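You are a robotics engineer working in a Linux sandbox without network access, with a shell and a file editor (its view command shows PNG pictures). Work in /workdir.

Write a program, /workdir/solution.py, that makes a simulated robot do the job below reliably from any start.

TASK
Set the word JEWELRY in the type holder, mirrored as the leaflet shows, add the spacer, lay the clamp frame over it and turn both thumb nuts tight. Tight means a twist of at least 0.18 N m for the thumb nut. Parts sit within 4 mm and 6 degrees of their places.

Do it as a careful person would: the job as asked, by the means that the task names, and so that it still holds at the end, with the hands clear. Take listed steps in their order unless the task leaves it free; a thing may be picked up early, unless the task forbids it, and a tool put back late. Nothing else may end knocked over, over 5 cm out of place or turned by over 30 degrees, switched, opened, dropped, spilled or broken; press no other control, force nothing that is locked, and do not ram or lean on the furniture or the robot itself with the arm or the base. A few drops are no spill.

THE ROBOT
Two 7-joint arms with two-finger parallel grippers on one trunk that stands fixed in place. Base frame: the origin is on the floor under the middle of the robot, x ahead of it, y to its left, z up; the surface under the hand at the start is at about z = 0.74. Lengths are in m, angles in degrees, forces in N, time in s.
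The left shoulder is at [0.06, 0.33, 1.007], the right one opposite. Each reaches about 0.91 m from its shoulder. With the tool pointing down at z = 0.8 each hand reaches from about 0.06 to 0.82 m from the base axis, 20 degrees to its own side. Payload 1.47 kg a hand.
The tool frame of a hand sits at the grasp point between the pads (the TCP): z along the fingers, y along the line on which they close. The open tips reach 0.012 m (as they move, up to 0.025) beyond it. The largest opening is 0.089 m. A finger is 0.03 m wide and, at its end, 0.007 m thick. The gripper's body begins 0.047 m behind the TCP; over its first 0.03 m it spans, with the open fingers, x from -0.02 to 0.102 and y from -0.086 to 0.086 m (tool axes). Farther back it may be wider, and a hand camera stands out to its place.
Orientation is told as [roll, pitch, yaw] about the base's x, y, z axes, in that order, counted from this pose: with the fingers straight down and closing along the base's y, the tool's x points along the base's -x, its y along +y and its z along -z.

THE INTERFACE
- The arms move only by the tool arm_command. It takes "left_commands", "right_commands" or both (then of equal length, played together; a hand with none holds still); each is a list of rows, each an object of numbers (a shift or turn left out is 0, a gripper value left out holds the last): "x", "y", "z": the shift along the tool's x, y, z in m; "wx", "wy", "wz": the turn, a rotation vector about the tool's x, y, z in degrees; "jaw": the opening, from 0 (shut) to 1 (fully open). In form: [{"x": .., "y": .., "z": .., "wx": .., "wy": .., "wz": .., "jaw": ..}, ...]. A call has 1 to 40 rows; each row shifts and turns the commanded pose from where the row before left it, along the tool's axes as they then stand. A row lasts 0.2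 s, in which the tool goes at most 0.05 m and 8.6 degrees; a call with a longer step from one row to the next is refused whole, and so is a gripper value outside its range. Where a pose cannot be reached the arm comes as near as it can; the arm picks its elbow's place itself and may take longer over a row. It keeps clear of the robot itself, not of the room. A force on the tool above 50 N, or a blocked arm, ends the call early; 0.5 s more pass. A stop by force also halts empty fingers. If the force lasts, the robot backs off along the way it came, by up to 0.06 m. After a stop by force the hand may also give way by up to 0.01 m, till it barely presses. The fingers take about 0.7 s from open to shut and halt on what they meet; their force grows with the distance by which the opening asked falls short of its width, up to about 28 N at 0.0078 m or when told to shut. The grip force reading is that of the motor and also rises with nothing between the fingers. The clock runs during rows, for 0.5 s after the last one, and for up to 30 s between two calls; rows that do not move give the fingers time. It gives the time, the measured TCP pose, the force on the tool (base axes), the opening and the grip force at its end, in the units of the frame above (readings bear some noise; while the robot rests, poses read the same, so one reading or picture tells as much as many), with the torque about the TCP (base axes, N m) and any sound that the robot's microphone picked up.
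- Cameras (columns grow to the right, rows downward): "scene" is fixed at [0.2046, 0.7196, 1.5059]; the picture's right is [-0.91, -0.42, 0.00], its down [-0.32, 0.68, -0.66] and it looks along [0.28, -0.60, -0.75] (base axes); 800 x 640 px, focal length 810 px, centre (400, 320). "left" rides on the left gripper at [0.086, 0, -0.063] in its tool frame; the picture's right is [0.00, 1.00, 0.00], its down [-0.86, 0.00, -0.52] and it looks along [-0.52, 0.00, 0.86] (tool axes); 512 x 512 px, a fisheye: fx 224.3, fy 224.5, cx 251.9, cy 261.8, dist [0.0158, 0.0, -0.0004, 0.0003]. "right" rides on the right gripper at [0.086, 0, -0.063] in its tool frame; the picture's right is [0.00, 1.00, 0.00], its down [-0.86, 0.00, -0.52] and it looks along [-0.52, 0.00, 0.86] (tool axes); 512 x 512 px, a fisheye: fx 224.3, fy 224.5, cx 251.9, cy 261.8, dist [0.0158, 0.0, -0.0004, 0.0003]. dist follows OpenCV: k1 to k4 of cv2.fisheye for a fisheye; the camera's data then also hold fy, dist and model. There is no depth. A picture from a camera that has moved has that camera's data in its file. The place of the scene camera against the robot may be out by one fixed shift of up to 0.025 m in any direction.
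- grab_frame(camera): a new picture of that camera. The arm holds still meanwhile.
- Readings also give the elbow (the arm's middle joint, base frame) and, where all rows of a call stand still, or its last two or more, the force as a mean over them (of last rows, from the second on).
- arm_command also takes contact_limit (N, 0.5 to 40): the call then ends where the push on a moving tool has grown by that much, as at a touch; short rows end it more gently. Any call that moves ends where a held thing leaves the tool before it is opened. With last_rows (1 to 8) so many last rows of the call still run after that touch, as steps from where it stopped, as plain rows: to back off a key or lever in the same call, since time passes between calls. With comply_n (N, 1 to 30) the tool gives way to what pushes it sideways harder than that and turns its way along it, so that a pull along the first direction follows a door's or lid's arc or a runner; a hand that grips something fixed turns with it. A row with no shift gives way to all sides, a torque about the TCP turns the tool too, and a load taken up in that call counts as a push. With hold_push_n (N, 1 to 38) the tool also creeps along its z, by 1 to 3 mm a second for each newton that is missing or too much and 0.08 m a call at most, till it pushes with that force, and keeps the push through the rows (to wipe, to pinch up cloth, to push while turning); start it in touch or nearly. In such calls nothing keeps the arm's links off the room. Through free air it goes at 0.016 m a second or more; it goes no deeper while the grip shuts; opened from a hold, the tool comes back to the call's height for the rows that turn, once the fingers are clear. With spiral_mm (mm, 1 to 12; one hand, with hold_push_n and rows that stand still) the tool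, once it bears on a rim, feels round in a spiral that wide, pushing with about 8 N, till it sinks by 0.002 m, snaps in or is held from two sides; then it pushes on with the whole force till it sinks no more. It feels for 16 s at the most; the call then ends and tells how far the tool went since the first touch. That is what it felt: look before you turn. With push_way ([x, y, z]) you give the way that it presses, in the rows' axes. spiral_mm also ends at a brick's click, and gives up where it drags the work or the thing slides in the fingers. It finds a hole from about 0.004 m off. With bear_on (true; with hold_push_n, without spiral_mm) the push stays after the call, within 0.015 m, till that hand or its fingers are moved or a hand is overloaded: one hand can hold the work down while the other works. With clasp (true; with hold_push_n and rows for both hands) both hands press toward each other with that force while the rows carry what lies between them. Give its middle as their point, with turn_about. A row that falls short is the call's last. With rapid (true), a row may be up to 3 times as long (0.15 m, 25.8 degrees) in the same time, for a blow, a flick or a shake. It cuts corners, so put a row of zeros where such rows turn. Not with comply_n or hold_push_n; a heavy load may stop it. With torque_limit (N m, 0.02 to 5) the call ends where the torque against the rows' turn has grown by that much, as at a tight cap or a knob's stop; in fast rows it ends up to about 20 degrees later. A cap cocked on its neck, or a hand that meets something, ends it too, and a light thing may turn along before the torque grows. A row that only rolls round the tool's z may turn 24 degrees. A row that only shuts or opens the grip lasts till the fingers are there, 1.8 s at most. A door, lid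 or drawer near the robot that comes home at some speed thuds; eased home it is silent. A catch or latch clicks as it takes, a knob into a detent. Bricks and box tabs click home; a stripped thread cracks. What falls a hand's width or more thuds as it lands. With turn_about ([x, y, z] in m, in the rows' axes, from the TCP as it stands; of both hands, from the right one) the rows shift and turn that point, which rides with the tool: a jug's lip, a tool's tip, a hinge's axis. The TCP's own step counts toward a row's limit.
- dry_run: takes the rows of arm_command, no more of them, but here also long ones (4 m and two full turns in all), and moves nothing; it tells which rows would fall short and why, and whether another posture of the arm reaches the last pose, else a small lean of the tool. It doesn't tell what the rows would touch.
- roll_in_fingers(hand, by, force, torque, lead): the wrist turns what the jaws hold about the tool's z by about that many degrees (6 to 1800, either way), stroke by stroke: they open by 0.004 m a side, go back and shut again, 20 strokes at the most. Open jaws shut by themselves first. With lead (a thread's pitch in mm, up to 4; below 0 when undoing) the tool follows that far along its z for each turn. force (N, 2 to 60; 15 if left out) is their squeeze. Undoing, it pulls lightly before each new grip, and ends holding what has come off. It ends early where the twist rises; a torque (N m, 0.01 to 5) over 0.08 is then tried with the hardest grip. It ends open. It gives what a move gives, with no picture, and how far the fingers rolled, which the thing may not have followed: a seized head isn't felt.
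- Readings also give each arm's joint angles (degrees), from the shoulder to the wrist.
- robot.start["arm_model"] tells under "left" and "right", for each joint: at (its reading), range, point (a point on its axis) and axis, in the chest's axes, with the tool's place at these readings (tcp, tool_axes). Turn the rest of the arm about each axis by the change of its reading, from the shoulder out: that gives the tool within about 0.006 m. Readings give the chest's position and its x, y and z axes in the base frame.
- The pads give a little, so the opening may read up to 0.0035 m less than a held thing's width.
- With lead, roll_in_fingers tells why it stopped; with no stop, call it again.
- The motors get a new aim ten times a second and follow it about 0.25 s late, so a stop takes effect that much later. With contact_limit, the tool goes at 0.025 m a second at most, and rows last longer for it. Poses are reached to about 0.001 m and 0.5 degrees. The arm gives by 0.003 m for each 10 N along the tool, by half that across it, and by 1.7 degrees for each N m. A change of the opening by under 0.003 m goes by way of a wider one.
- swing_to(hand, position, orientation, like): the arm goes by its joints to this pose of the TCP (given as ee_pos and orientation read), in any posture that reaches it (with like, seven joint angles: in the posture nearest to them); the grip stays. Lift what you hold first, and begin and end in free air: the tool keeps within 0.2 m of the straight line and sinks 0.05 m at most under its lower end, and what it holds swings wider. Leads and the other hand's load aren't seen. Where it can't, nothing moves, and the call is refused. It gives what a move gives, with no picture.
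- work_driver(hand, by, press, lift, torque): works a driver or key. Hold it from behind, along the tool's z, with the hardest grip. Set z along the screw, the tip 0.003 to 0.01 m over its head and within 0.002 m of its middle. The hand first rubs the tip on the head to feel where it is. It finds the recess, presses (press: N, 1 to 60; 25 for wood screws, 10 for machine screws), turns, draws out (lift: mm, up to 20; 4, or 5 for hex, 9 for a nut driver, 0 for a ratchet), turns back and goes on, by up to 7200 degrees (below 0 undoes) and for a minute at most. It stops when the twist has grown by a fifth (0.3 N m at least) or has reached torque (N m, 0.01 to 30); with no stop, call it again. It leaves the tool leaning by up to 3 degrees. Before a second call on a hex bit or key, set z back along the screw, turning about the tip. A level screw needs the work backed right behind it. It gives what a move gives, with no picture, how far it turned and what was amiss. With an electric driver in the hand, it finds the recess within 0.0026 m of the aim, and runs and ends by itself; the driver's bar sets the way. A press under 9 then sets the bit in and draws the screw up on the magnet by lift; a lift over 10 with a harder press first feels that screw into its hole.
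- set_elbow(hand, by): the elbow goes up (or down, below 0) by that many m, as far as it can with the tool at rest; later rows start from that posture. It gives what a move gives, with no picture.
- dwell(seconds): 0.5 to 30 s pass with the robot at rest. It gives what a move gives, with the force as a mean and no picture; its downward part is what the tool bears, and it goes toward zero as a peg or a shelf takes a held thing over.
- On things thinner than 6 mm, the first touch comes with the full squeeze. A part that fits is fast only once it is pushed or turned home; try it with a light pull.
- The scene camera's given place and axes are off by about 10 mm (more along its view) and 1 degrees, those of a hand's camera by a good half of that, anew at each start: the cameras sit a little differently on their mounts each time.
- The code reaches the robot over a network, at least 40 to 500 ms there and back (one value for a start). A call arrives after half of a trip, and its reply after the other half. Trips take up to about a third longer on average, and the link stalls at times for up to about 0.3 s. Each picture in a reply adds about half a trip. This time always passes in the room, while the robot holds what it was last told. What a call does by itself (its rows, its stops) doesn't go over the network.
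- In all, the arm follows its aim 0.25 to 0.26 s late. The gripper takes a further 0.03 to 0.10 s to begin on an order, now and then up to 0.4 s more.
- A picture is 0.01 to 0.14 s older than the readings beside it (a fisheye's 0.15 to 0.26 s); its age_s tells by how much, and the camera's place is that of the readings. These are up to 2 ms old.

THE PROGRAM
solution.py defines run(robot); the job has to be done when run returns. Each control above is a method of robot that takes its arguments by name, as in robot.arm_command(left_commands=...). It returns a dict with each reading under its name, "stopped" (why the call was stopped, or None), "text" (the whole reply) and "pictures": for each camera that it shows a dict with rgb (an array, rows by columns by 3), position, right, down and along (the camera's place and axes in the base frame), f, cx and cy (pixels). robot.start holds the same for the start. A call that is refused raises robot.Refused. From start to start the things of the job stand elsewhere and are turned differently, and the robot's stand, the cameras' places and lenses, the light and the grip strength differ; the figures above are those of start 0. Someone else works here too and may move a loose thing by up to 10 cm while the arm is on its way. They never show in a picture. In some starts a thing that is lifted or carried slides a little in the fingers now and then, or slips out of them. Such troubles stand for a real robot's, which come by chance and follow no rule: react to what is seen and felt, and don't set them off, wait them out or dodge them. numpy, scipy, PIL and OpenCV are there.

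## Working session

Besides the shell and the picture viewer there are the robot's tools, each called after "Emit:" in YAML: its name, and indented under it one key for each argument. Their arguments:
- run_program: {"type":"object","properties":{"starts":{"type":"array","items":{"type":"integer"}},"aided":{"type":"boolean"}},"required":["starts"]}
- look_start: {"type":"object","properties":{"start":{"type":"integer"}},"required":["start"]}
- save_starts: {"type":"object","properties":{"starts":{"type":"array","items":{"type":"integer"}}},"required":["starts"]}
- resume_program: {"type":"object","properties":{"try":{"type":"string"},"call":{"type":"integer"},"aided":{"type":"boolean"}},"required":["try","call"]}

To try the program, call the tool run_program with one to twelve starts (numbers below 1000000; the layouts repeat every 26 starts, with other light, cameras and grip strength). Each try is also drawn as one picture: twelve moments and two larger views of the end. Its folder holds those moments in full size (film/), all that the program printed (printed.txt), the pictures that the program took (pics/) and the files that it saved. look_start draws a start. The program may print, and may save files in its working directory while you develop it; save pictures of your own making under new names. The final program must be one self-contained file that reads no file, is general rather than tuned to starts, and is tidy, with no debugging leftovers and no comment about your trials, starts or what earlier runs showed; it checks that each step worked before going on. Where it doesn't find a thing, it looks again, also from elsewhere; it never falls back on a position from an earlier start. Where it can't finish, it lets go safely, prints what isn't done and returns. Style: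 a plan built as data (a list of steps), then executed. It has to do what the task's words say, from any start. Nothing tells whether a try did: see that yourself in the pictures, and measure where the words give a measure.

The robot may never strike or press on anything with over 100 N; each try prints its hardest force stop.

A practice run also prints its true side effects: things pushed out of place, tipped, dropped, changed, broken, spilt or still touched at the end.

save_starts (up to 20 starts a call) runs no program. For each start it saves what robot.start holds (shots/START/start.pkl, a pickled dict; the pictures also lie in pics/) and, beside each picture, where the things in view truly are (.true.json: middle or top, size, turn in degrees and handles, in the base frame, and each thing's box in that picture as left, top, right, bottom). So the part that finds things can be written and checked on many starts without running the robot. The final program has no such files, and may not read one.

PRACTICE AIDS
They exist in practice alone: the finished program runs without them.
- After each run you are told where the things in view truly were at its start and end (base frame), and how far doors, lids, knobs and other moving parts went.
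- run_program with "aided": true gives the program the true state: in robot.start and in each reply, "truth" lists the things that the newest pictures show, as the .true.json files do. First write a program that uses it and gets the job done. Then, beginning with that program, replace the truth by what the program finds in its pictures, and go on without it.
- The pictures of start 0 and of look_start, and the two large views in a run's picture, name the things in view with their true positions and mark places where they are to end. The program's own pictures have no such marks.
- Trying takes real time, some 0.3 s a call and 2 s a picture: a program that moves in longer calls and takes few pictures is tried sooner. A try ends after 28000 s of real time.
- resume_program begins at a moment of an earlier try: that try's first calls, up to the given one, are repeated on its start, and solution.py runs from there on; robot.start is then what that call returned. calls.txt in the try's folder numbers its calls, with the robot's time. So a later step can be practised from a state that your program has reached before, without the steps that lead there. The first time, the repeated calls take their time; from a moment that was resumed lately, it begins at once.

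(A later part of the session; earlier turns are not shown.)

Emit:
run_program:
  starts: [28,29,30,31,33,34,35,36,37,38,39,40]

```text
start 28: the program ran to its end; ended at 1033 s after 385 calls; force stops 0; side effects: none; picture: runs/025_start28/film.png
truly, at the start (base frame, m): letter j type middle [0.684, 0.261, 0.752], turned -63.0 degrees; letter e type middle [0.537, 0.171, 0.76], turned -8.0 degrees; letter w type middle [0.68, 0.015, 0.753], turned -26.0 degrees; letter e type middle [0.404, -0.039, 0.752], turned -145.0 degrees; letter l type middle [0.628, 0.016, 0.752], turned -22.0 degrees; letter r type middle [0.747, 0.232, 0.752], turned -9.0 degrees; letter y type middle [0.471, 0.053, 0.752], turned -15.0 degrees; spacer middle [0.535, -0.255, 0.75], turned -92.0 degrees; clamp frame middle [0.461, -0.348, 0.756], turned 8.0 degrees; thumb nut middle [0.395, -0.095, 0.747], turned -133.0 degrees; thumb nut middle [0.644, -0.083, 0.747], turned 164.0 degrees; letter f type middle [0.485, 0.143, 0.76], turned -88.0 degrees; type board middle [0.544, 0.193, 0.744], turned -90.0 degrees; letter p type middle [0.604, 0.193, 0.76], turned -89.0 degrees; frame rest middle [0.461, -0.348, 0.746], turned -82.0 degrees; type holder middle [0.534, -0.05, 0.759], turned -90.0 degrees
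truly, at the end (base frame, m): letter j type middle [0.533, -0.108, 0.766], turned -90.0 degrees; letter e type middle [0.534, -0.057, 0.766], turned -90.0 degrees; letter w type middle [0.534, -0.076, 0.766], turned -90.0 degrees; letter e type middle [0.534, -0.095, 0.766], turned -90.0 degrees; letter l type middle [0.534, -0.042, 0.766], turned -90.0 degrees; letter r type middle [0.534, -0.027, 0.766], turned -90.0 degrees; letter y type middle [0.534, -0.01, 0.766], turned -90.0 degrees; clamp frame middle [0.534, -0.05, 0.766], turned 89.0 degrees; thumb nut middle [0.534, 0.049, 0.777], turned 23.0 degrees; thumb nut middle [0.534, -0.149, 0.777], turned 162.0 degrees; ring box middle [0.514, -0.48, 0.757], turned -104.0 degrees; frame rest middle [0.461, -0.348, 0.746], turned -82.0 degrees; ring pad middle [0.504, -0.565, 0.749], turned -95.0 degrees; earring box middle [0.631, -0.475, 0.765], turned 97.0 degrees; ring box middle [0.509, -0.65, 0.757], turned -84.0 degrees; earring pad middle [0.619, -0.56, 0.748], turned -86.0 degrees

start 29: the program ran to its end; ended at 1337 s after 507 calls; force stops 0; side effects: none; picture: runs/025_start29/film.png
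truly, at the start (base frame, m): letter j type middle [0.617, 0.256, 0.76], turned -73.0 degrees; letter e type middle [0.611, 0.149, 0.752], turned 93.0 degrees; letter w type middle [0.741, 0.378, 0.753], turned -90.0 degrees; letter e type middle [0.715, 0.257, 0.752], turned 179.0 degrees; letter l type middle [0.401, 0.241, 0.752], turned 91.0 degrees; letter r type middle [0.48, 0.194, 0.752], turned -89.0 degrees; letter y type middle [0.584, 0.403, 0.756], turned -29.0 degrees; spacer middle [0.613, 0.018, 0.75], turned 73.0 degrees; clamp frame middle [0.594, -0.256, 0.756], turned -26.0 degrees; thumb nut middle [0.43, 0.041, 0.747], turned 77.0 degrees; thumb nut middle [0.683, -0.089, 0.747], turned -32.0 degrees; letter f type middle [0.507, 0.26, 0.76], turned -88.0 degrees; type holder middle [0.534, 0.05, 0.759], turned -90.0 degrees; type board middle [0.567, 0.31, 0.744], turned -90.0 degrees; letter p type middle [0.627, 0.31, 0.76], turned -89.0 degrees; frame rest middle [0.594, -0.256, 0.746], turned -116.0 degrees
truly, at the end (base frame, m): letter j type middle [0.534, -0.008, 0.766], turned -90.0 degrees; letter e type middle [0.534, 0.005, 0.766], turned -90.0 degrees; letter w type middle [0.534, 0.024, 0.766], turned -90.0 degrees; letter e type middle [0.534, 0.043, 0.766], turned -90.0 degrees; letter l type middle [0.534, 0.057, 0.766], turned -90.0 degrees; letter r type middle [0.534, 0.072, 0.766], turned -90.0 degrees; letter y type middle [0.534, 0.09, 0.766], turned -90.0 degrees; spacer middle [0.534, 0.105, 0.764], turned 90.0 degrees; clamp frame middle [0.534, 0.05, 0.766], turned 90.0 degrees; thumb nut middle [0.534, 0.149, 0.777], turned -27.0 degrees; thumb nut middle [0.534, -0.049, 0.777], turned -37.0 degrees; ring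 pad middle [0.504, -0.465, 0.749], turned -95.0 degrees; ring box middle [0.514, -0.38, 0.757], turned -104.0 degrees; ring box middle [0.509, -0.55, 0.757], turned -84.0 degrees; earring pad middle [0.619, -0.46, 0.748], turned -86.0 degrees; letter f type middle [0.507, 0.259, 0.76], turned -88.0 degrees
Trying again: the part has slipped out of the fingers.
Trying again: the part has slipped out of the fingers.

start 30: the program ran to its end; ended at 1094 s after 437 calls; force stops 0; side effects: none; picture: runs/025_start30/film.png
truly, at the start (base frame, m): letter j type middle [0.458, 0.26, 0.752], turned 12.0 degrees; letter e type middle [0.657, 0.231, 0.76], turned -23.0 degrees; letter w type middle [0.438, 0.145, 0.752], turned 157.0 degrees; letter e type middle [0.68, -0.012, 0.752], turned 15.0 degrees; letter l type middle [0.484, -0.101, 0.752], turned -61.0 degrees; letter r type middle [0.765, 0.3, 0.752], turned 106.0 degrees; letter y type middle [0.568, 0.319, 0.76], turned -166.0 degrees; spacer middle [0.665, -0.101, 0.75], turned 99.0 degrees; clamp frame middle [0.513, -0.237, 0.756], turned 6.0 degrees; thumb nut middle [0.745, -0.04, 0.747], turned -28.0 degrees; thumb nut middle [0.498, 0.067, 0.747], turned -111.0 degrees; frame rest middle [0.513, -0.237, 0.746], turned -84.0 degrees; letter f type middle [0.574, 0.221, 0.76], turned -87.0 degrees; type holder middle [0.584, 0.05, 0.759], turned -90.0 degrees; type board middle [0.633, 0.272, 0.744], turned -89.0 degrees; ring box middle [0.564, -0.38, 0.757], turned -104.0 degrees
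truly, at the end (base frame, m): letter e type middle [0.584, 0.005, 0.766], turned -90.0 degrees; letter w type middle [0.584, 0.024, 0.766], turned -90.0 degrees; letter e type middle [0.584, 0.043, 0.766], turned -90.0 degrees; letter l type middle [0.584, 0.057, 0.766], turned -90.0 degrees; letter r type middle [0.585, 0.073, 0.766], turned -90.0 degrees; letter y type middle [0.584, 0.09, 0.766], turned -90.0 degrees; spacer middle [0.584, 0.105, 0.764], turned 90.0 degrees; clamp frame middle [0.585, 0.05, 0.766], turned 90.0 degrees; thumb nut middle [0.584, -0.049, 0.777], turned -142.0 degrees; thumb nut middle [0.584, 0.149, 0.777], turned 17.0 degrees; ring pad middle [0.554, -0.465, 0.749], turned -95.0 degrees; ring box middle [0.564, -0.38, 0.757], turned -104.0 degrees; ring box middle [0.559, -0.55, 0.757], turned -84.0 degrees; frame rest middle [0.513, -0.237, 0.746], turned -84.0 degrees; earring pad middle [0.669, -0.46, 0.748], turned -86.0 degrees; earring box middle [0.681, -0.375, 0.765], turned 97.0 degrees
Trying again: the part has slipped out of the fingers.

start 31: the program ran to its end; ended at 882 s after 376 calls; force stops 0; side effects: none; picture: runs/025_start31/film.png
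truly, at the start (base frame, m): letter j type middle [0.533, 0.214, 0.76], turned 81.0 degrees; letter e type middle [0.55, 0.281, 0.76], turned 100.0 degrees; letter w type middle [0.449, 0.111, 0.752], turned -69.0 degrees; letter e type middle [0.68, 0.054, 0.752], turned 144.0 degrees; letter l type middle [0.495, -0.046, 0.752], turned 143.0 degrees; letter r type middle [0.365, 0.195, 0.752], turned -94.0 degrees; letter y type middle [0.627, 0.363, 0.752], turned 128.0 degrees; spacer middle [0.403, 0.013, 0.75], turned 10.0 degrees; clamp frame middle [0.572, -0.21, 0.756], turned -25.0 degrees; thumb nut middle [0.458, -0.342, 0.747], turned -71.0 degrees; thumb nut middle [0.694, -0.049, 0.747], turned -164.0 degrees; type holder middle [0.584, 0.0, 0.759], turned -90.0 degrees; frame rest middle [0.572, -0.21, 0.746], turned -115.0 degrees; letter f type middle [0.531, 0.178, 0.76], turned -92.0 degrees; type board middle [0.594, 0.224, 0.744], turned -94.0 degrees; letter p type middle [0.654, 0.22, 0.76], turned -93.0 degrees
truly, at the end (base frame, m): letter j type middle [0.584, -0.058, 0.766], turned -90.0 degrees; letter e type middle [0.584, -0.045, 0.766], turned -90.0 degrees; letter w type middle [0.584, -0.026, 0.766], turned -90.0 degrees; letter e type middle [0.584, -0.007, 0.766], turned -90.0 degrees; letter l type middle [0.584, 0.007, 0.766], turned -90.0 degrees; letter r type middle [0.584, 0.022, 0.766], turned -90.0 degrees; letter y type middle [0.584, 0.04, 0.766], turned -90.0 degrees; spacer middle [0.584, 0.055, 0.764], turned 90.0 degrees; thumb nut middle [0.583, 0.099, 0.777], turned 165.0 degrees; ring box middle [0.564, -0.43, 0.757], turned -104.0 degrees; ring pad middle [0.554, -0.515, 0.749], turned -95.0 degrees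; ring box middle [0.559, -0.6, 0.757], turned -84.0 degrees; earring box middle [0.681, -0.425, 0.765], turned 97.0 degrees; earring pad middle [0.669, -0.51, 0.748], turned -86.0 degrees; earring box middle [0.674, -0.595, 0.754], turned -95.0 degrees; letter f type middle [0.531, 0.178, 0.76], turned -92.0 degrees

start 33: the program ran to its end; ended at 473 s after 298 calls; force stops 0; side effects: none; picture: runs/025_start33/film.png
truly, at the start (base frame, m): letter j type middle [0.613, 0.036, 0.752], turned -159.0 degrees; letter e type middle [0.439, 0.017, 0.752], turned -43.0 degrees; letter w type middle [0.678, 0.279, 0.753], turned -157.0 degrees; letter e type middle [0.523, 0.417, 0.747], turned -112.0 degrees; letter l type middle [0.614, 0.147, 0.752], turned -160.0 degrees; letter r type middle [0.682, 0.094, 0.752], turned -125.0 degrees; letter y type middle [0.633, 0.098, 0.752], turned 101.0 degrees; spacer middle [0.702, 0.176, 0.75], turned 143.0 degrees; clamp frame middle [0.603, -0.221, 0.756], turned 5.0 degrees; thumb nut middle [0.646, -0.071, 0.747], turned 30.0 degrees; thumb nut middle [0.708, -0.075, 0.747], turned -7.0 degrees; letter f type middle [0.489, 0.272, 0.76], turned -90.0 degrees; type board middle [0.551, 0.32, 0.744], turned -92.0 degrees; type holder middle [0.534, 0.05, 0.759], turned -90.0 degrees; letter p type middle [0.611, 0.319, 0.76], turned -91.0 degrees; frame rest middle [0.603, -0.221, 0.746], turned -85.0 degrees
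truly, at the end (base frame, m): letter j type middle [0.535, -0.008, 0.766], turned -90.0 degrees; letter e type middle [0.535, 0.005, 0.766], turned -90.0 degrees; letter w type middle [0.535, 0.024, 0.766], turned -90.0 degrees; letter e type middle [0.421, 0.061, 0.753], turned 43.0 degrees; letter l type middle [0.614, 0.147, 0.752], turned -160.0 degrees; spacer middle [0.702, 0.176, 0.75], turned 143.0 degrees; clamp frame middle [0.603, -0.221, 0.756], turned 5.0 degrees; thumb nut middle [0.646, -0.071, 0.747], turned 30.0 degrees; thumb nut middle [0.708, -0.075, 0.747], turned -7.0 degrees; ring pad middle [0.504, -0.465, 0.749], turned -95.0 degrees; ring box middle [0.514, -0.38, 0.757], turned -104.0 degrees; ring box middle [0.509, -0.55, 0.757], turned -84.0 degrees; letter f type middle [0.489, 0.272, 0.76], turned -90.0 degrees; type board middle [0.551, 0.32, 0.744], turned -92.0 degrees; earring pad middle [0.619, -0.46, 0.748], turned -86.0 degrees; earring box middle [0.631, -0.375, 0.765], turned 97.0 degrees
Giving up: no letter E is to be found.
Not done: set the letter E at place 4.
Not done: set the letter L at place 5.
Not done: set the letter R at place 6.
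Not done: set the letter Y at place 7.
Not done: set the spacer at place 8.
Not done: lay the clamp frame over the type.
Not done: tighten the right thumb nut.
Not done: tighten the left thumb nut.

start 34: the program ran to its end; ended at 1786 s after 711 calls; force stops 0; side effects: none; picture: runs/025_start34/film.png
truly, at the start (base frame, m): letter j type middle [0.361, 0.189, 0.752], turned -139.0 degrees; letter e type middle [0.638, 0.224, 0.76], turned 44.0 degrees; letter w type middle [0.721, 0.0, 0.753], turned -70.0 degrees; letter e type middle [0.663, 0.006, 0.752], turned 165.0 degrees; letter l type middle [0.647, 0.081, 0.752], turned -177.0 degrees; letter r type middle [0.426, 0.172, 0.752], turned 41.0 degrees; letter y type middle [0.562, 0.363, 0.752], turned 119.0 degrees; spacer middle [0.487, 0.0, 0.75], turned -47.0 degrees; clamp frame middle [0.653, -0.289, 0.756], turned -8.0 degrees; thumb nut middle [0.405, -0.178, 0.747], turned 165.0 degrees; thumb nut middle [0.676, -0.103, 0.747], turned 43.0 degrees; letter f type middle [0.605, 0.175, 0.76], turned -86.0 degrees; type holder middle [0.584, 0.0, 0.759], turned -90.0 degrees; type board middle [0.663, 0.227, 0.744], turned -88.0 degrees; frame rest middle [0.653, -0.289, 0.746], turned -98.0 degrees; ring box middle [0.564, -0.43, 0.757], turned -104.0 degrees
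truly, at the end (base frame, m): letter j type middle [0.583, -0.058, 0.766], turned -90.0 degrees; letter e type middle [0.584, -0.045, 0.766], turned -90.0 degrees; letter w type middle [0.584, -0.026, 0.766], turned -90.0 degrees; letter e type middle [0.584, -0.007, 0.766], turned -90.0 degrees; letter l type middle [0.584, 0.007, 0.766], turned -90.0 degrees; letter r type middle [0.584, 0.023, 0.766], turned -90.0 degrees; letter y type middle [0.584, 0.04, 0.766], turned -90.0 degrees; spacer middle [0.584, 0.055, 0.764], turned -90.0 degrees; clamp frame middle [0.584, 0.001, 0.766], turned 90.0 degrees; thumb nut middle [0.584, -0.099, 0.777], turned 10.0 degrees; thumb nut middle [0.584, 0.099, 0.777], turned 36.0 degrees; ring box middle [0.564, -0.43, 0.757], turned -104.0 degrees; ring pad middle [0.554, -0.515, 0.749], turned -95.0 degrees; ring box middle [0.559, -0.6, 0.757], turned -84.0 degrees; earring box middle [0.681, -0.425, 0.765], turned 97.0 degrees; earring pad middle [0.669, -0.51, 0.748], turned -86.0 degrees
Trying again: the part has slipped out of the fingers.
Trying again: the letter E is no longer where it was.
Trying again: the part has slipped out of the fingers.
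Trying again: the part has slipped out of the fingers.
Trying again: the part has slipped out of the fingers.
Trying again: the part has slipped out of the fingers.

start 35: the program ran to its end; ended at 974 s after 383 calls; force stops 0; side effects: none; picture: runs/025_start35/film.png
truly, at the start (base frame, m): letter j type middle [0.433, 0.314, 0.752], turned 112.0 degrees; letter e type middle [0.365, -0.031, 0.752], turned 113.0 degrees; letter w type middle [0.546, -0.205, 0.753], turned 29.0 degrees; letter e type middle [0.318, 0.198, 0.753], turned 108.0 degrees; letter l type middle [0.618, 0.07, 0.752], turned -92.0 degrees; letter r type middle [0.433, 0.098, 0.752], turned 49.0 degrees; letter y type middle [0.453, 0.05, 0.752], turned -68.0 degrees; spacer middle [0.608, -0.136, 0.75], turned 81.0 degrees; clamp frame middle [0.666, -0.314, 0.756], turned -23.0 degrees; thumb nut middle [0.617, -0.091, 0.747], turned -128.0 degrees; thumb nut middle [0.665, -0.121, 0.747], turned -178.0 degrees; letter f type middle [0.504, 0.13, 0.76], turned -88.0 degrees; type holder middle [0.534, -0.05, 0.759], turned -90.0 degrees; type board middle [0.564, 0.18, 0.744], turned -90.0 degrees; ring box middle [0.514, -0.48, 0.757], turned -104.0 degrees; frame rest middle [0.666, -0.314, 0.746], turned -113.0 degrees
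truly, at the end (base frame, m): letter j type middle [0.534, -0.108, 0.766], turned -90.0 degrees; letter e type middle [0.534, -0.057, 0.766], turned -90.0 degrees; letter w type middle [0.534, -0.076, 0.766], turned -90.0 degrees; letter e type middle [0.534, -0.095, 0.766], turned -90.0 degrees; letter l type middle [0.534, -0.043, 0.766], turned -90.0 degrees; letter r type middle [0.534, -0.028, 0.766], turned -90.0 degrees; letter y type middle [0.534, -0.011, 0.766], turned -90.0 degrees; spacer middle [0.534, 0.005, 0.764], turned 90.0 degrees; thumb nut middle [0.534, -0.149, 0.777], turned -129.0 degrees; thumb nut middle [0.534, 0.049, 0.777], turned -17.0 degrees; ring box middle [0.514, -0.48, 0.757], turned -104.0 degrees; ring pad middle [0.504, -0.565, 0.749], turned -95.0 degrees; earring box middle [0.631, -0.475, 0.765], turned 97.0 degrees; ring box middle [0.509, -0.65, 0.757], turned -84.0 degrees; earring pad middle [0.619, -0.56, 0.748], turned -86.0 degrees; earring box middle [0.624, -0.645, 0.754], turned -95.0 degrees

start 36: the program ran to its end; ended at 1072 s after 443 calls; force stops 0; side effects: none; picture: runs/025_start36/film.png
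truly, at the start (base frame, m): letter j type middle [0.771, 0.206, 0.752], turned -55.0 degrees; letter e type middle [0.633, -0.099, 0.752], turned -81.0 degrees; letter w type middle [0.599, 0.034, 0.753], turned 85.0 degrees; letter e type middle [0.491, 0.299, 0.752], turned 47.0 degrees; letter l type middle [0.417, -0.161, 0.752], turned -90.0 degrees; letter r type middle [0.628, 0.125, 0.76], turned -164.0 degrees; letter y type middle [0.421, 0.006, 0.752], turned -81.0 degrees; spacer middle [0.662, -0.139, 0.75], turned 7.0 degrees; clamp frame middle [0.547, -0.236, 0.756], turned 1.0 degrees; thumb nut middle [0.671, -0.402, 0.747], turned -122.0 degrees; thumb nut middle [0.661, 0.064, 0.747], turned 162.0 degrees; letter f type middle [0.504, 0.13, 0.76], turned -88.0 degrees; frame rest middle [0.547, -0.236, 0.746], turned -89.0 degrees; type holder middle [0.534, -0.05, 0.759], turned -90.0 degrees; type board middle [0.564, 0.18, 0.744], turned -90.0 degrees; letter p type middle [0.624, 0.18, 0.76], turned -89.0 degrees
truly, at the end (base frame, m): letter e type middle [0.535, -0.094, 0.766], turned -90.0 degrees; letter w type middle [0.534, -0.075, 0.766], turned -90.0 degrees; letter e type middle [0.535, -0.056, 0.766], turned -90.0 degrees; letter l type middle [0.535, -0.042, 0.766], turned -90.0 degrees; letter r type middle [0.534, -0.027, 0.766], turned -90.0 degrees; letter y type middle [0.534, -0.01, 0.766], turned -90.0 degrees; spacer middle [0.534, 0.006, 0.764], turned -90.0 degrees; clamp frame middle [0.535, -0.05, 0.766], turned 90.0 degrees; thumb nut middle [0.534, 0.049, 0.777], turned -73.0 degrees; ring box middle [0.514, -0.48, 0.757], turned -104.0 degrees; ring pad middle [0.504, -0.565, 0.749], turned -95.0 degrees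; earring box middle [0.631, -0.475, 0.765], turned 97.0 degrees; ring box middle [0.509, -0.65, 0.757], turned -84.0 degrees; earring pad middle [0.619, -0.56, 0.748], turned -86.0 degrees; frame rest middle [0.547, -0.236, 0.746], turned -89.0 degrees; earring box middle [0.624, -0.645, 0.754], turned -95.0 degrees
Trying again: the letter W is no longer where it was.

start 37: the program ran to its end; ended at 1074 s after 410 calls; force stops 0; side effects: none; picture: runs/025_start37/film.png
truly, at the start (base frame, m): letter j type middle [0.698, 0.052, 0.752], turned -129.0 degrees; letter e type middle [0.605, 0.037, 0.752], turned 175.0 degrees; letter w type middle [0.713, 0.179, 0.753], turned 147.0 degrees; letter e type middle [0.34, 0.198, 0.753], turned -81.0 degrees; letter l type middle [0.405, -0.051, 0.752], turned -165.0 degrees; letter r type middle [0.484, 0.319, 0.752], turned -124.0 degrees; letter y type middle [0.634, 0.325, 0.752], turned -48.0 degrees; spacer middle [0.704, -0.02, 0.75], turned -82.0 degrees; clamp frame middle [0.483, -0.279, 0.756], turned 11.0 degrees; thumb nut middle [0.63, -0.189, 0.747], turned -157.0 degrees; thumb nut middle [0.402, -0.103, 0.747], turned 1.0 degrees; frame rest middle [0.483, -0.279, 0.746], turned -79.0 degrees; type holder middle [0.534, -0.05, 0.759], turned -90.0 degrees; letter f type middle [0.504, 0.13, 0.76], turned -88.0 degrees; ring box middle [0.514, -0.48, 0.757], turned -104.0 degrees; type board middle [0.564, 0.18, 0.744], turned -90.0 degrees
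truly, at the end (base frame, m): letter j type middle [0.534, -0.108, 0.766], turned -90.0 degrees; letter e type middle [0.534, -0.057, 0.766], turned -90.0 degrees; letter w type middle [0.534, -0.076, 0.766], turned -90.0 degrees; letter e type middle [0.534, -0.095, 0.766], turned -90.0 degrees; letter l type middle [0.534, -0.043, 0.766], turned -90.0 degrees; letter r type middle [0.534, -0.028, 0.766], turned -90.0 degrees; letter y type middle [0.534, -0.01, 0.766], turned -90.0 degrees; spacer middle [0.534, 0.005, 0.764], turned 90.0 degrees; clamp frame middle [0.535, -0.051, 0.766], turned 90.0 degrees; thumb nut middle [0.534, -0.149, 0.777], turned -160.0 degrees; ring box middle [0.514, -0.48, 0.757], turned -104.0 degrees; ring pad middle [0.504, -0.565, 0.749], turned -95.0 degrees; earring box middle [0.631, -0.475, 0.765], turned 97.0 degrees; frame rest middle [0.483, -0.279, 0.746], turned -79.0 degrees; ring box middle [0.509, -0.65, 0.757], turned -84.0 degrees; earring pad middle [0.619, -0.56, 0.748], turned -86.0 degrees

start 38: the program did not end by itself; ended at 84 s after 66 calls; force stops 0; side effects: none; picture: runs/025_start38/film.png
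truly, at the start (base frame, m): letter j type middle [0.551, 0.341, 0.752], turned 177.0 degrees; letter e type middle [0.4, 0.055, 0.752], turned 119.0 degrees; letter w type middle [0.657, 0.031, 0.753], turned -113.0 degrees; letter e type middle [0.759, 0.098, 0.752], turned 24.0 degrees; letter l type middle [0.779, 0.293, 0.752], turned 51.0 degrees; letter r type middle [0.568, 0.197, 0.76], turned 22.0 degrees; letter y type middle [0.707, 0.189, 0.752], turned 80.0 degrees; spacer middle [0.625, -0.36, 0.75], turned -114.0 degrees; clamp frame middle [0.508, -0.244, 0.756], turned 7.0 degrees; thumb nut middle [0.454, -0.025, 0.747], turned 94.0 degrees; thumb nut middle [0.764, 0.043, 0.747], turned 83.0 degrees; letter f type middle [0.489, 0.184, 0.76], turned -91.0 degrees; frame rest middle [0.508, -0.244, 0.746], turned -83.0 degrees; type board middle [0.551, 0.23, 0.744], turned -93.0 degrees; letter p type middle [0.611, 0.227, 0.76], turned -92.0 degrees; type holder middle [0.584, 0.0, 0.759], turned -90.0 degrees
truly, at the end (base frame, m): letter e type middle [0.4, 0.055, 0.752], turned 119.0 degrees; letter w type middle [0.657, 0.031, 0.753], turned -113.0 degrees; letter e type middle [0.759, 0.098, 0.752], turned 24.0 degrees; spacer middle [0.625, -0.36, 0.75], turned -114.0 degrees; clamp frame middle [0.508, -0.244, 0.756], turned 7.0 degrees; thumb nut middle [0.454, -0.025, 0.747], turned 94.0 degrees; thumb nut middle [0.764, 0.043, 0.747], turned 83.0 degrees; type holder middle [0.584, 0.0, 0.759], turned -90.0 degrees; frame rest middle [0.508, -0.244, 0.746], turned -83.0 degrees; type board middle [0.551, 0.23, 0.744], turned -93.0 degrees; ring box middle [0.564, -0.43, 0.757], turned -104.0 degrees; ring pad middle [0.554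, -0.515, 0.749], turned -95.0 degrees; ring box middle [0.559, -0.6, 0.757], turned -84.0 degrees; earring box middle [0.681, -0.425, 0.765], turned 97.0 degrees; earring pad middle [0.669, -0.51, 0.748], turned -86.0 degrees; earring box middle [0.674, -0.595, 0.754], turned -95.0 degrees

start 39: the program ran to its end; ended at 1064 s after 505 calls; force stops 0; side effects: none; picture: runs/025_start39/film.png
truly, at the start (base frame, m): letter j type middle [0.71, -0.061, 0.752], turned -88.0 degrees; letter e type middle [0.677, 0.015, 0.752], turned 160.0 degrees; letter w type middle [0.758, 0.033, 0.753], turned -144.0 degrees; letter e type middle [0.436, 0.02, 0.753], turned -5.0 degrees; letter l type middle [0.678, 0.108, 0.752], turned -81.0 degrees; letter r type middle [0.355, 0.201, 0.752], turned 154.0 degrees; letter y type middle [0.586, 0.413, 0.752], turned 116.0 degrees; spacer middle [0.75, -0.307, 0.75], turned -176.0 degrees; clamp frame middle [0.652, -0.178, 0.756], turned 1.0 degrees; thumb nut middle [0.503, -0.055, 0.747], turned -23.0 degrees; thumb nut middle [0.747, 0.128, 0.747], turned 110.0 degrees; frame rest middle [0.652, -0.178, 0.746], turned -89.0 degrees; ring box middle [0.564, -0.38, 0.757], turned -104.0 degrees; letter f type middle [0.554, 0.23, 0.76], turned -88.0 degrees; earring box middle [0.681, -0.375, 0.765], turned 97.0 degrees; type holder middle [0.584, 0.05, 0.759], turned -90.0 degrees
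truly, at the end (base frame, m): letter j type middle [0.584, -0.008, 0.766], turned -90.0 degrees; letter e type middle [0.584, 0.044, 0.766], turned -90.0 degrees; letter w type middle [0.584, 0.025, 0.766], turned -90.0 degrees; letter e type middle [0.584, 0.006, 0.766], turned -90.0 degrees; letter l type middle [0.584, 0.058, 0.766], turned -90.0 degrees; letter r type middle [0.584, 0.073, 0.766], turned -90.0 degrees; letter y type middle [0.584, 0.09, 0.766], turned -90.0 degrees; spacer middle [0.584, 0.106, 0.764], turned -90.0 degrees; clamp frame middle [0.585, 0.051, 0.766], turned 90.0 degrees; thumb nut middle [0.584, 0.149, 0.777], turned -13.0 degrees; thumb nut middle [0.584, -0.049, 0.777], turned -26.0 degrees; ring pad middle [0.554, -0.465, 0.749], turned -95.0 degrees; ring box middle [0.564, -0.38, 0.757], turned -104.0 degrees; ring box middle [0.559, -0.55, 0.757], turned -84.0 degrees; earring pad middle [0.669, -0.46, 0.748], turned -86.0 degrees; letter f type middle [0.554, 0.23, 0.76], turned -88.0 degrees
Trying again: the part has slipped out of the fingers.

start 40: the program ran to its end; ended at 1031 s after 407 calls; force stops 0; side effects: none; picture: runs/025_start40/film.png
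truly, at the start (base frame, m): letter j type middle [0.739, 0.32, 0.752], turned 155.0 degrees; letter e type middle [0.48, 0.029, 0.752], turned 124.0 degrees; letter w type middle [0.758, 0.226, 0.753], turned -114.0 degrees; letter e type middle [0.765, 0.121, 0.752], turned -7.0 degrees; letter l type middle [0.694, -0.017, 0.752], turned 11.0 degrees; letter r type middle [0.36, 0.21, 0.752], turned -15.0 degrees; letter y type middle [0.62, 0.195, 0.76], turned -98.0 degrees; spacer middle [0.437, -0.121, 0.75], turned 144.0 degrees; clamp frame middle [0.705, -0.264, 0.756], turned 6.0 degrees; thumb nut middle [0.624, -0.156, 0.747], turned -162.0 degrees; thumb nut middle [0.707, 0.033, 0.747], turned -175.0 degrees; letter f type middle [0.552, 0.18, 0.76], turned -90.0 degrees; type holder middle [0.584, 0.0, 0.759], turned -90.0 degrees; type board middle [0.614, 0.228, 0.744], turned -92.0 degrees; letter p type middle [0.674, 0.226, 0.76], turned -91.0 degrees; frame rest middle [0.705, -0.264, 0.746], turned -84.0 degrees
truly, at the end (base frame, m): letter j type middle [0.584, -0.058, 0.766], turned -90.0 degrees; letter e type middle [0.584, -0.045, 0.766], turned -90.0 degrees; letter w type middle [0.584, -0.026, 0.766], turned -90.0 degrees; letter e type middle [0.584, -0.007, 0.766], turned -90.0 degrees; letter l type middle [0.584, 0.008, 0.766], turned -90.0 degrees; letter r type middle [0.584, 0.023, 0.766], turned -90.0 degrees; letter y type middle [0.584, 0.04, 0.766], turned -90.0 degrees; spacer middle [0.584, 0.056, 0.764], turned -90.0 degrees; clamp frame middle [0.584, 0.0, 0.766], turned 89.0 degrees; thumb nut middle [0.584, 0.099, 0.777], turned -144.0 degrees; thumb nut middle [0.584, -0.099, 0.777], turned 33.0 degrees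; ring box middle [0.564, -0.43, 0.757], turned -104.0 degrees; ring pad middle [0.554, -0.515, 0.749], turned -95.0 degrees; ring box middle [0.559, -0.6, 0.757], turned -84.0 degrees; earring box middle [0.681, -0.425, 0.765], turned 97.0 degrees; earring pad middle [0.669, -0.51, 0.748], turned -86.0 degrees
```

```bash
cd /workdir/runs; cat 025_start38/printed.txt; tail -12 025_start38/calls.txt | cut -c1-250; ls 025_start38/pics | wc -l; echo; cat 025_start33/calls.txt | cut -c1-160 | sed -n 130,300p | grep -n "grab\|jaw" | head -80; cat ../dev/cs.py; cat ../dev/t_log.py
```

```text
55 67.4 s dry_run
56 71.2 s arm_command
57 71.4 s grab_frame
58 71.6 s dry_run
59 75.1 s arm_command
60 75.2 s grab_frame
61 75.5 s dry_run
62 79.3 s arm_command
63 79.5 s grab_frame
64 79.8 s dry_run
65 83.7 s arm_command
66 83.8 s grab_frame
46

6:135 195.4 s grab_frame
15:144 212.0 s grab_frame
18:147 215.9 s grab_frame
21:150 218.4 s grab_frame
24:153 224.2 s grab_frame
39:168 255.0 s grab_frame
42:171 257.7 s grab_frame
45:174 275.1 s grab_frame
61:190 308.7 s grab_frame
64:193 311.2 s grab_frame
67:196 317.3 s grab_frame
70:199 320.1 s grab_frame
73:202 323.0 s grab_frame
76:205 325.7 s grab_frame
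81:210 335.6 s grab_frame
84:213 338.4 s grab_frame
87:216 341.3 s grab_frame
90:219 344.0 s grab_frame
93:222 377.6 s grab_frame
96:225 380.7 s grab_frame
99:228 383.7 s grab_frame
102:231 387.3 s grab_frame
105:234 390.4 s grab_frame
108:237 393.4 s grab_frame
113:242 402.0 s grab_frame
116:245 405.1 s grab_frame
119:248 408.2 s grab_frame
122:251 411.7 s grab_frame
125:254 415.3 s grab_frame
128:257 418.4 s grab_frame
131:260 424.4 s grab_frame
134:263 427.5 s grab_frame
137:266 430.7 s grab_frame
140:269 434.1 s grab_frame
143:272 437.5 s grab_frame
146:275 440.6 s grab_frame
152:281 450.0 s grab_frame
155:284 453.1 s grab_frame
158:287 456.0 s grab_frame
161:290 459.4 s grab_frame
164:293 462.8 s grab_frame
167:296 465.8 s grab_frame
import sys, glob, cv2, numpy as np
d,a,b=sys.argv[1],int(sys.argv[2]),int(sys.argv[3]); s=float(sys.argv[4]) if len(sys.argv)>4 else 0.5
ps=[p for p in sorted(glob.glob(f'/workdir/runs/{d}/pics/*.png'), key=lambda p:int(p.split('/')[-1].split('_')[0])) if not p.split('/')[-1].startswith('000')]
ims=[]
for k in range(a,min(b,len(ps))):
    im=cv2.resize(cv2.imread(ps[k])[60:420,70:430],None,fx=s,fy=s,interpolation=cv2.INTER_AREA if s<1 else cv2.INTER_CUBIC)
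    cv2.putText(im,'%d %s'%(k,ps[k].split('/')[-1][:5]),(3,14),0,0.5,(0,255,255),1); ims.append(im)
n=int(1600/ims[0].shape[1])
while len(ims)%n: ims.append(ims[0]*0)
cv2.imwrite('/tmp/a.png',np.vstack([np.hstack(ims[i:i+n]) for i in range(0,len(ims),n)]))


# ---- development logging
import pickle, time, traceback, sys
_out = None; _views = []; _state = {}
np.set_printoptions(precision=1, suppress=True, linewidth=200)
def _say(*a):
    print('%6.1f' % _state.get('t', 0), *a, file=_out)
def _P(p): return (p.p, p.R)
def _d(t): return '%s m%.2f at %s y%.0f t%.0f' % (t.shape.name, t.merit, (t.middle * 1e3).round(1), t.pose.yaw, t.pose.tilt) if t and t.shape else 'none'
def _wrap(cls, name, before=None, after=None):
    f = getattr(cls, name)
    def g(*a, **k):
        if before: before(*a, **k)
        _state.setdefault('stack', []).append(name)
        try: r = f(*a, **k)
        finally: _state['stack'].pop()
        if after: after(r, *a, **k)
        return r
    setattr(cls, name, g)
class _Robot:
    def __init__(s, r): s.r, s.start, s.Refused, s.n = r, r.start, r.Refused, 0
    def __getattr__(s, name):
        def f(**k):
            r = getattr(s.r, name)(**k)
            if name == 'dry_run':
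                if 'fall short' in r: _say('   DRY', r[:300].replace('\n', ' '))
                return r
            s.n += 1; _state['t'] = r.get('time', _state.get('t', 0)); _state['n'] = s.n
            if name == 'grab_frame': _state['pic'] = {a: b for a, b in r['pictures'][k['camera']].items() if a != 'rgb'}; _state['truth'] = r.get('truth')
            if name == 'roll_in_fingers' or 'spiral_mm' in k: _say('   ', name, r['stopped'], [l for l in r['text'].split('\n') if not l.startswith(('left', 'right', 'chest', 'time'))])
            return r
        return f
def _look(v, h):
    w = _state['w']
    _views.append(dict(hand=h.name, pic=_state['pic'], truth=_state['truth'], tag=list(_state['stack']), step=_state.get('step'), t=_state['t'], last={k: v for k, v in h.reply.items() if k not in ('pictures', 'truth', 'text')},
        mount=_P(h.mount), holder=w.bench and _P(w.bench.holder), load=w.load and (w.load.shape.name, _P(w.hold)),
        loose=w.bench and [(t.shape.name, _P(t.pose), t.merit) for t in w.bench.loose], seated=w.bench and [(t.shape.name, _P(t.pose)) for t in w.bench.seated.values()]))
def _truth(t):
    T = [r for r in _state.get('truth') or [] if r['name'].replace(' type', '').lower() == t.shape.name.lower()]
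    if not T: return ''
    r = min(T, key=lambda r: np.linalg.norm(t.middle - r['centre']))
    c = t.pose(t.shape.middle)
    return '| true off %s dy%.0f t%d' % (((r['centre'] - c) * 1e3).round(1), wrap(r['yaw'] - t.pose.yaw), r['tilt'])
def _hand(h): return 'F%s J%s' % (h.read('contact_force'), h.read('joint angles').round().astype(int))
def _perform(w, s): _state['step'] = s.text; _say('STEP', s.text, 'call', _state.get('n'))
def _held(w): return Thing(w.load.shape, w.load_pose, 0)
def _in_holder(w): 
    p = w.bench.holder.inv() @ w.load_pose
    return '%s r%s' % ((p.p * 1e3).round(1), np.degrees(rotvec(turn(Z, -180 * round(p.yaw / 180)) @ p.R)))
_wrap(Hand, 'look', after=_look)
_wrap(Worker, '__init__', after=lambda r, w, *a: _state.update(w=w))
_wrap(Worker, 'perform', _perform)
_wrap(Worker, 'survey', lambda w, o: _say(' survey', o))
_wrap(Worker, 'get_bearings', after=lambda r, w: _say(' holder', (w.bench.holder.p * 1e3).round(1), round(w.bench.holder.yaw, 2), '; '.join('%s %.2f t%d' % (t.shape.name, t.merit, t.pose.tilt) for t in w.bench.loose)))
_wrap(Worker, 'look_at', lambda w, p, s: s is WIDE_LOOK and _say(' WIDE LOOK'))
_wrap(Worker, 'inspect', after=lambda r, w, t: _say(' inspect', t.shape.name, '->', _d(r), _truth(r) if r.shape else '', 'view', len(_views) - 1))
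_wrap(Worker, 'restage', lambda w, t: _say(' RESTAGE', _d(t[0]), len(t)))
_wrap(Worker, 'pick', lambda w, t, m: _say(' pick', m.hand.name, 'w%.1f gap%.1f' % (m.grip.width * 1e3, m.grip.gap * 1e3), 'grip', (m.grip.pose.p * 1e3).round(1), 'wind %d -> %d' % (m.hand.winding(t.pose @ m.grip.pose), m.hand.winding(m.goal @ m.grip.pose)), 'pitch %d -> %d' % tuple(np.degrees(np.arcsin((p @ m.grip.pose).R[2, 0])) for p in (t.pose, m.goal))),
      lambda r, w, t, m: _say('  picked', _d(t), 'width %.1f' % (m.hand.opening * 1e3), 'hold err', ((w.hold.p - m.grip.pose.inv().p) * 1e3).round(1), _hand(m.hand)))
_wrap(Worker, 'check_hold', lambda w: _state.update(hold=w.hold), lambda r, w: _say('  hold', ('kept %s' if abs(_state['hold'].to(w.hold)[2]) < 0.0015 else 'CHANGED %s') % (_state['hold'].to(w.hold)[:3] * 1e3), _truth(_held(w)), 'view', len(_views) - 1))
_wrap(Hand, 'settle', after=lambda r, h, g, *a: _say('  settled', g.to(h.pose) * ([1e3] * 3 + [57.3] * 3)))
_wrap(Hand, 'feel', after=lambda r, h, *a, **k: _state['w'].load and 'pick' not in _state['stack'] and _say('  felt', r, _in_holder(_state['w']), _hand(h)))
_wrap(Hand, 'press', after=lambda r, h, *a, **k: _state['w'].load and _say('  pressed', _in_holder(_state['w']), _hand(h)))
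_wrap(Hand, 'roll', after=lambda r, h, *a, **k: _say('  rolled', r, _in_holder(_state['w']), 'w%.1f' % (h.opening * 1e3), _hand(h)))
_wrap(Hand, 'swing_home', lambda h: _say(' swing', h.name, _hand(h)))
_wrap(Worker, 'drag', lambda w, t: _say(' DRAG', _d(t)), lambda r, w, t: _say('  dragged', [_d(x) for x in w.bench.loose if x.shape is t.shape])); _wrap(Bench, 'comb', lambda b, *a: _state.update(nl=len(b.loose)), lambda r, b, *a: _say(' COMB', [(_d(t), _truth(t)) for t in b.loose[_state['nl']:]]))
_wrap(Hand, 'play', after=lambda r, h, *a, **k: 'drag' in _state['stack'] and _state['stack'][-1] in ('feel', 'press') and _say('  drag move', r, (h.pose.p * 1e3).round(1), _hand(h)))
_wrap(Worker, 'put_down'); _wrap(Worker, 'carry_over')
def _checked(r, w, *a):
    T = [t for t in _state.get('truth') or [] if t['name'] == 'type holder']
    last = list(w.bench.seated.values())[-1:]
    _say(' checked', len(w.bench.seated), 'holder', (w.bench.holder.p[:2] * 1e3).round(1), round(w.bench.holder.yaw, 1), [(t['centre'][:2], t['yaw']) for t in T], _truth(last[0]) if last else '', 'view', len(_views) - 1)
_wrap(Worker, 'check_holder', after=_checked)
_wrap(Worker, 'sort_out', lambda w, a, v: _say(' AMISS', [s.shape.name for s in a]), lambda r, w, a, v: _say(' sorted: seated', len(w.bench.seated), 'strays', [_d(t) for t in w.bench.loose if w.bench.on_holder(t.middle)]))
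_wrap(Bench, 'add', after=lambda r, b, t, l: r.shape and _state['w'].bench and 'inspect' != _state['stack'][-1] and 'refresh' in _state['stack'] and _say('   noted', _d(r), _truth(r)))
_wrap(Bench, 'refresh', lambda b, *a, **k: _state.update(before=list(b.loose)), lambda r, b, *a, **k: [_say('   dropped from list', _d(t), _truth(t)) for t in _state['before'] if t not in b.loose])
def print(*a, file=None, _print=print):
    if file: return _print(*a, file=file)
    w = _state['w']; _print(*a)
    _say(' TROUBLE', *a, 'call', _state.get('n'), 'at', w.hand and (w.hand.pose.p * 1e3).round(), 'width', w.hand and w.hand.opening, w.hand and _hand(w.hand))
_run = run
def run(robot):
    global _out
    _out = open('log.txt', 'w', buffering=1); t0 = time.process_time()
    try: _run(_Robot(robot))
    except Exception: _say(traceback.format_exc()); print('CRASH', traceback.format_exc()[-300:])
    finally:
        _say('END cpu %.0f views %d' % (time.process_time() - t0, len(_views))); _views and _views[0].update(state=_state.get('base')); pickle.dump(_views, open('views.pkl', 'wb'))
```

View /workdir/runs/025_start33/film.png

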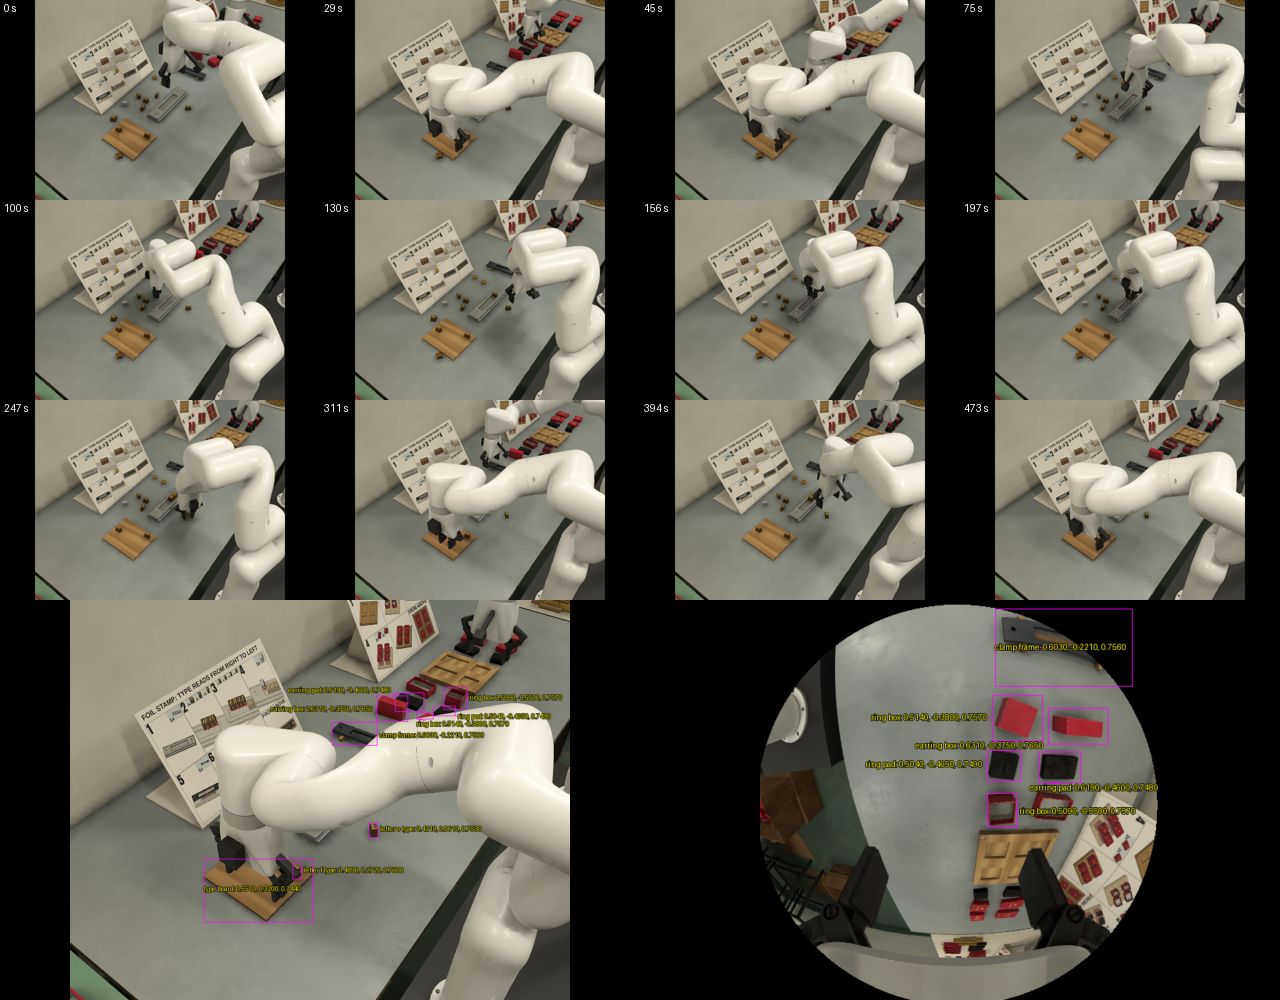

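```bash
cd /workdir/runs; ls -la --time-style=full-iso 025_start38 025_start37 025_start39 | head -40; ls 025_start38/pics | tr '\n' ' '; cat 025_start38/pics/$(ls 025_start38/pics | grep json | tail -1); free -m; cat /sys/fs/cgroup/memory.max; dmesg 2>/dev/null | tail -5; cd ../dev; ls ../runs/025_start33/pics | grep png | tr '\n' ' '
```

```text
025_start37:
total 1204
drwxr-xr-x  4 agent agent    4096 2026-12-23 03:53:46.651642026 +0000 .
drwxr-xr-x 70 agent agent    4096 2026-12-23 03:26:19.759572563 +0000 ..
-rw-r--r--  1 agent agent    9245 1970-01-01 00:00:00.000000000 +0000 calls.txt
drwxr-xr-x  2 agent agent    4096 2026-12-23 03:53:46.611642024 +0000 film
-rw-r--r--  1 agent agent 1116434 1970-01-01 00:00:00.000000000 +0000 film.png
drwxr-xr-x  2 agent agent    4096 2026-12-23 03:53:14.699640678 +0000 pics
-rw-r--r--  1 agent agent       0 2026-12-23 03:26:19.550955138 +0000 printed.txt
-rw-r--r--  1 agent agent   84078 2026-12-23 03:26:18.962665887 +0000 solution.py

025_start38:
total 1216
drwxr-xr-x  4 agent agent    4096 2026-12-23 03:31:36.899585939 +0000 .
drwxr-xr-x 70 agent agent    4096 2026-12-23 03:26:19.759572563 +0000 ..
-rw-r--r--  1 agent agent    1324 1970-01-01 00:00:00.000000000 +0000 calls.txt
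drwxr-xr-x  2 agent agent    4096 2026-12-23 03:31:36.099585905 +0000 film
-rw-r--r--  1 agent agent 1137124 1970-01-01 00:00:00.000000000 +0000 film.png
drwxr-xr-x  2 agent agent    4096 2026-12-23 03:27:28.318197354 +0000 pics
-rw-r--r--  1 agent agent       0 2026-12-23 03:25:48.311571236 +0000 printed.txt
-rw-r--r--  1 agent agent   84078 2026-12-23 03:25:47.776394121 +0000 solution.py

025_start39:
total 1320
drwxr-xr-x  4 agent agent    4096 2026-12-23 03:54:20.399643449 +0000 .
drwxr-xr-x 70 agent agent    4096 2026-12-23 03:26:19.759572563 +0000 ..
-rw-r--r--  1 agent agent   11396 1970-01-01 00:00:00.000000000 +0000 calls.txt
drwxr-xr-x  2 agent agent    4096 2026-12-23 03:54:20.351643447 +0000 film
-rw-r--r--  1 agent agent 1220781 1970-01-01 00:00:00.000000000 +0000 film.png
drwxr-xr-x  2 agent agent   12288 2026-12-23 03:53:47.801588078 +0000 pics
-rw-r--r--  1 agent agent      55 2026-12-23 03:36:44.361195816 +0000 printed.txt
-rw-r--r--  1 agent agent   84078 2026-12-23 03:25:47.504712746 +0000 solution.py
000_left.json 000_left.png 000_right.json 000_right.png 000_scene.json 000_scene.png 006_left.json 006_left.png 009_left.json 009_left.png 013_left.json 013_left.png 016_left.json 016_left.png 020_left.json 020_left.png 023_left.json 023_left.png 029_right.json 029_right.png 033_right.json 033_right.png 036_right.json 036_right.png 040_right.json 040_right.png 043_right.json 043_right.png 047_right.json 047_right.png 050_right.json 050_right.png 054_right.json 054_right.png 057_right.json 057_right.png 061_right.json 061_right.png 067_left.json 067_left.png 071_left.json 071_left.png 074_left.json 074_left.png 078_left.json 078_left.png {"position": [0.5628, 0.0678, 0.8962], "right": [1.0, 0.0007, -0.0073], "down": [0.0044, -0.8554, 0.5179], "along": [-0.0058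, -0.5179, -0.8554], "f": 224.3, "cx": 251.9, "cy": 261.8, "fy": 224.5, "dist": [0.0158, 0.0, -0.0004, 0.0003], "model": "fisheye", "age_s": 0.241}               total        used        free      shared  buff/cache   available
Mem:            3984         377        3601          13         236        3607
Swap:              0           0           0
000_left.png 000_right.png 000_scene.png 006_left.png 009_left.png 012_left.png 016_left.png 019_left.png 022_left.png 028_right.png 032_right.png 035_right.png 039_right.png 042_right.png 045_right.png 049_right.png 053_right.png 056_right.png 060_right.png 066_left.png 070_left.png 073_left.png 077_left.png 081_left.png 084_left.png 088_left.png 099_left.png 110_left.png 114_left.png 117_left.png 121_left.png 129_left.png 142_left.png 146_left.png 149_left.png 152_left.png 160_left.png 171_left.png 174_left.png 177_left.png 181_left.png 198_left.png 201_left.png 205_left.png 223_right.png 226_right.png 230_right.png 233_right.png 236_right.png 239_right.png 245_left.png 248_left.png 251_left.png 254_left.png 258_left.png 261_left.png 264_left.png 267_left.png 270_left.png 273_left.png 279_right.png 282_right.png 285_right.png 288_right.png 292_right.png 295_right.png 298_right.png 301_right.png 304_right.png 307_right.png 311_right.png 314_right.png 320_left.png 323_left.png 326_left.png 329_left.png 333_left.png 336_left.png cat: /sys/fs/cgroup/memory.max: No such file or directory
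```

```bash
cd /workdir/dev; python3 cs.py 025_start33 36 44 1.1
```

```text
(no output)
```

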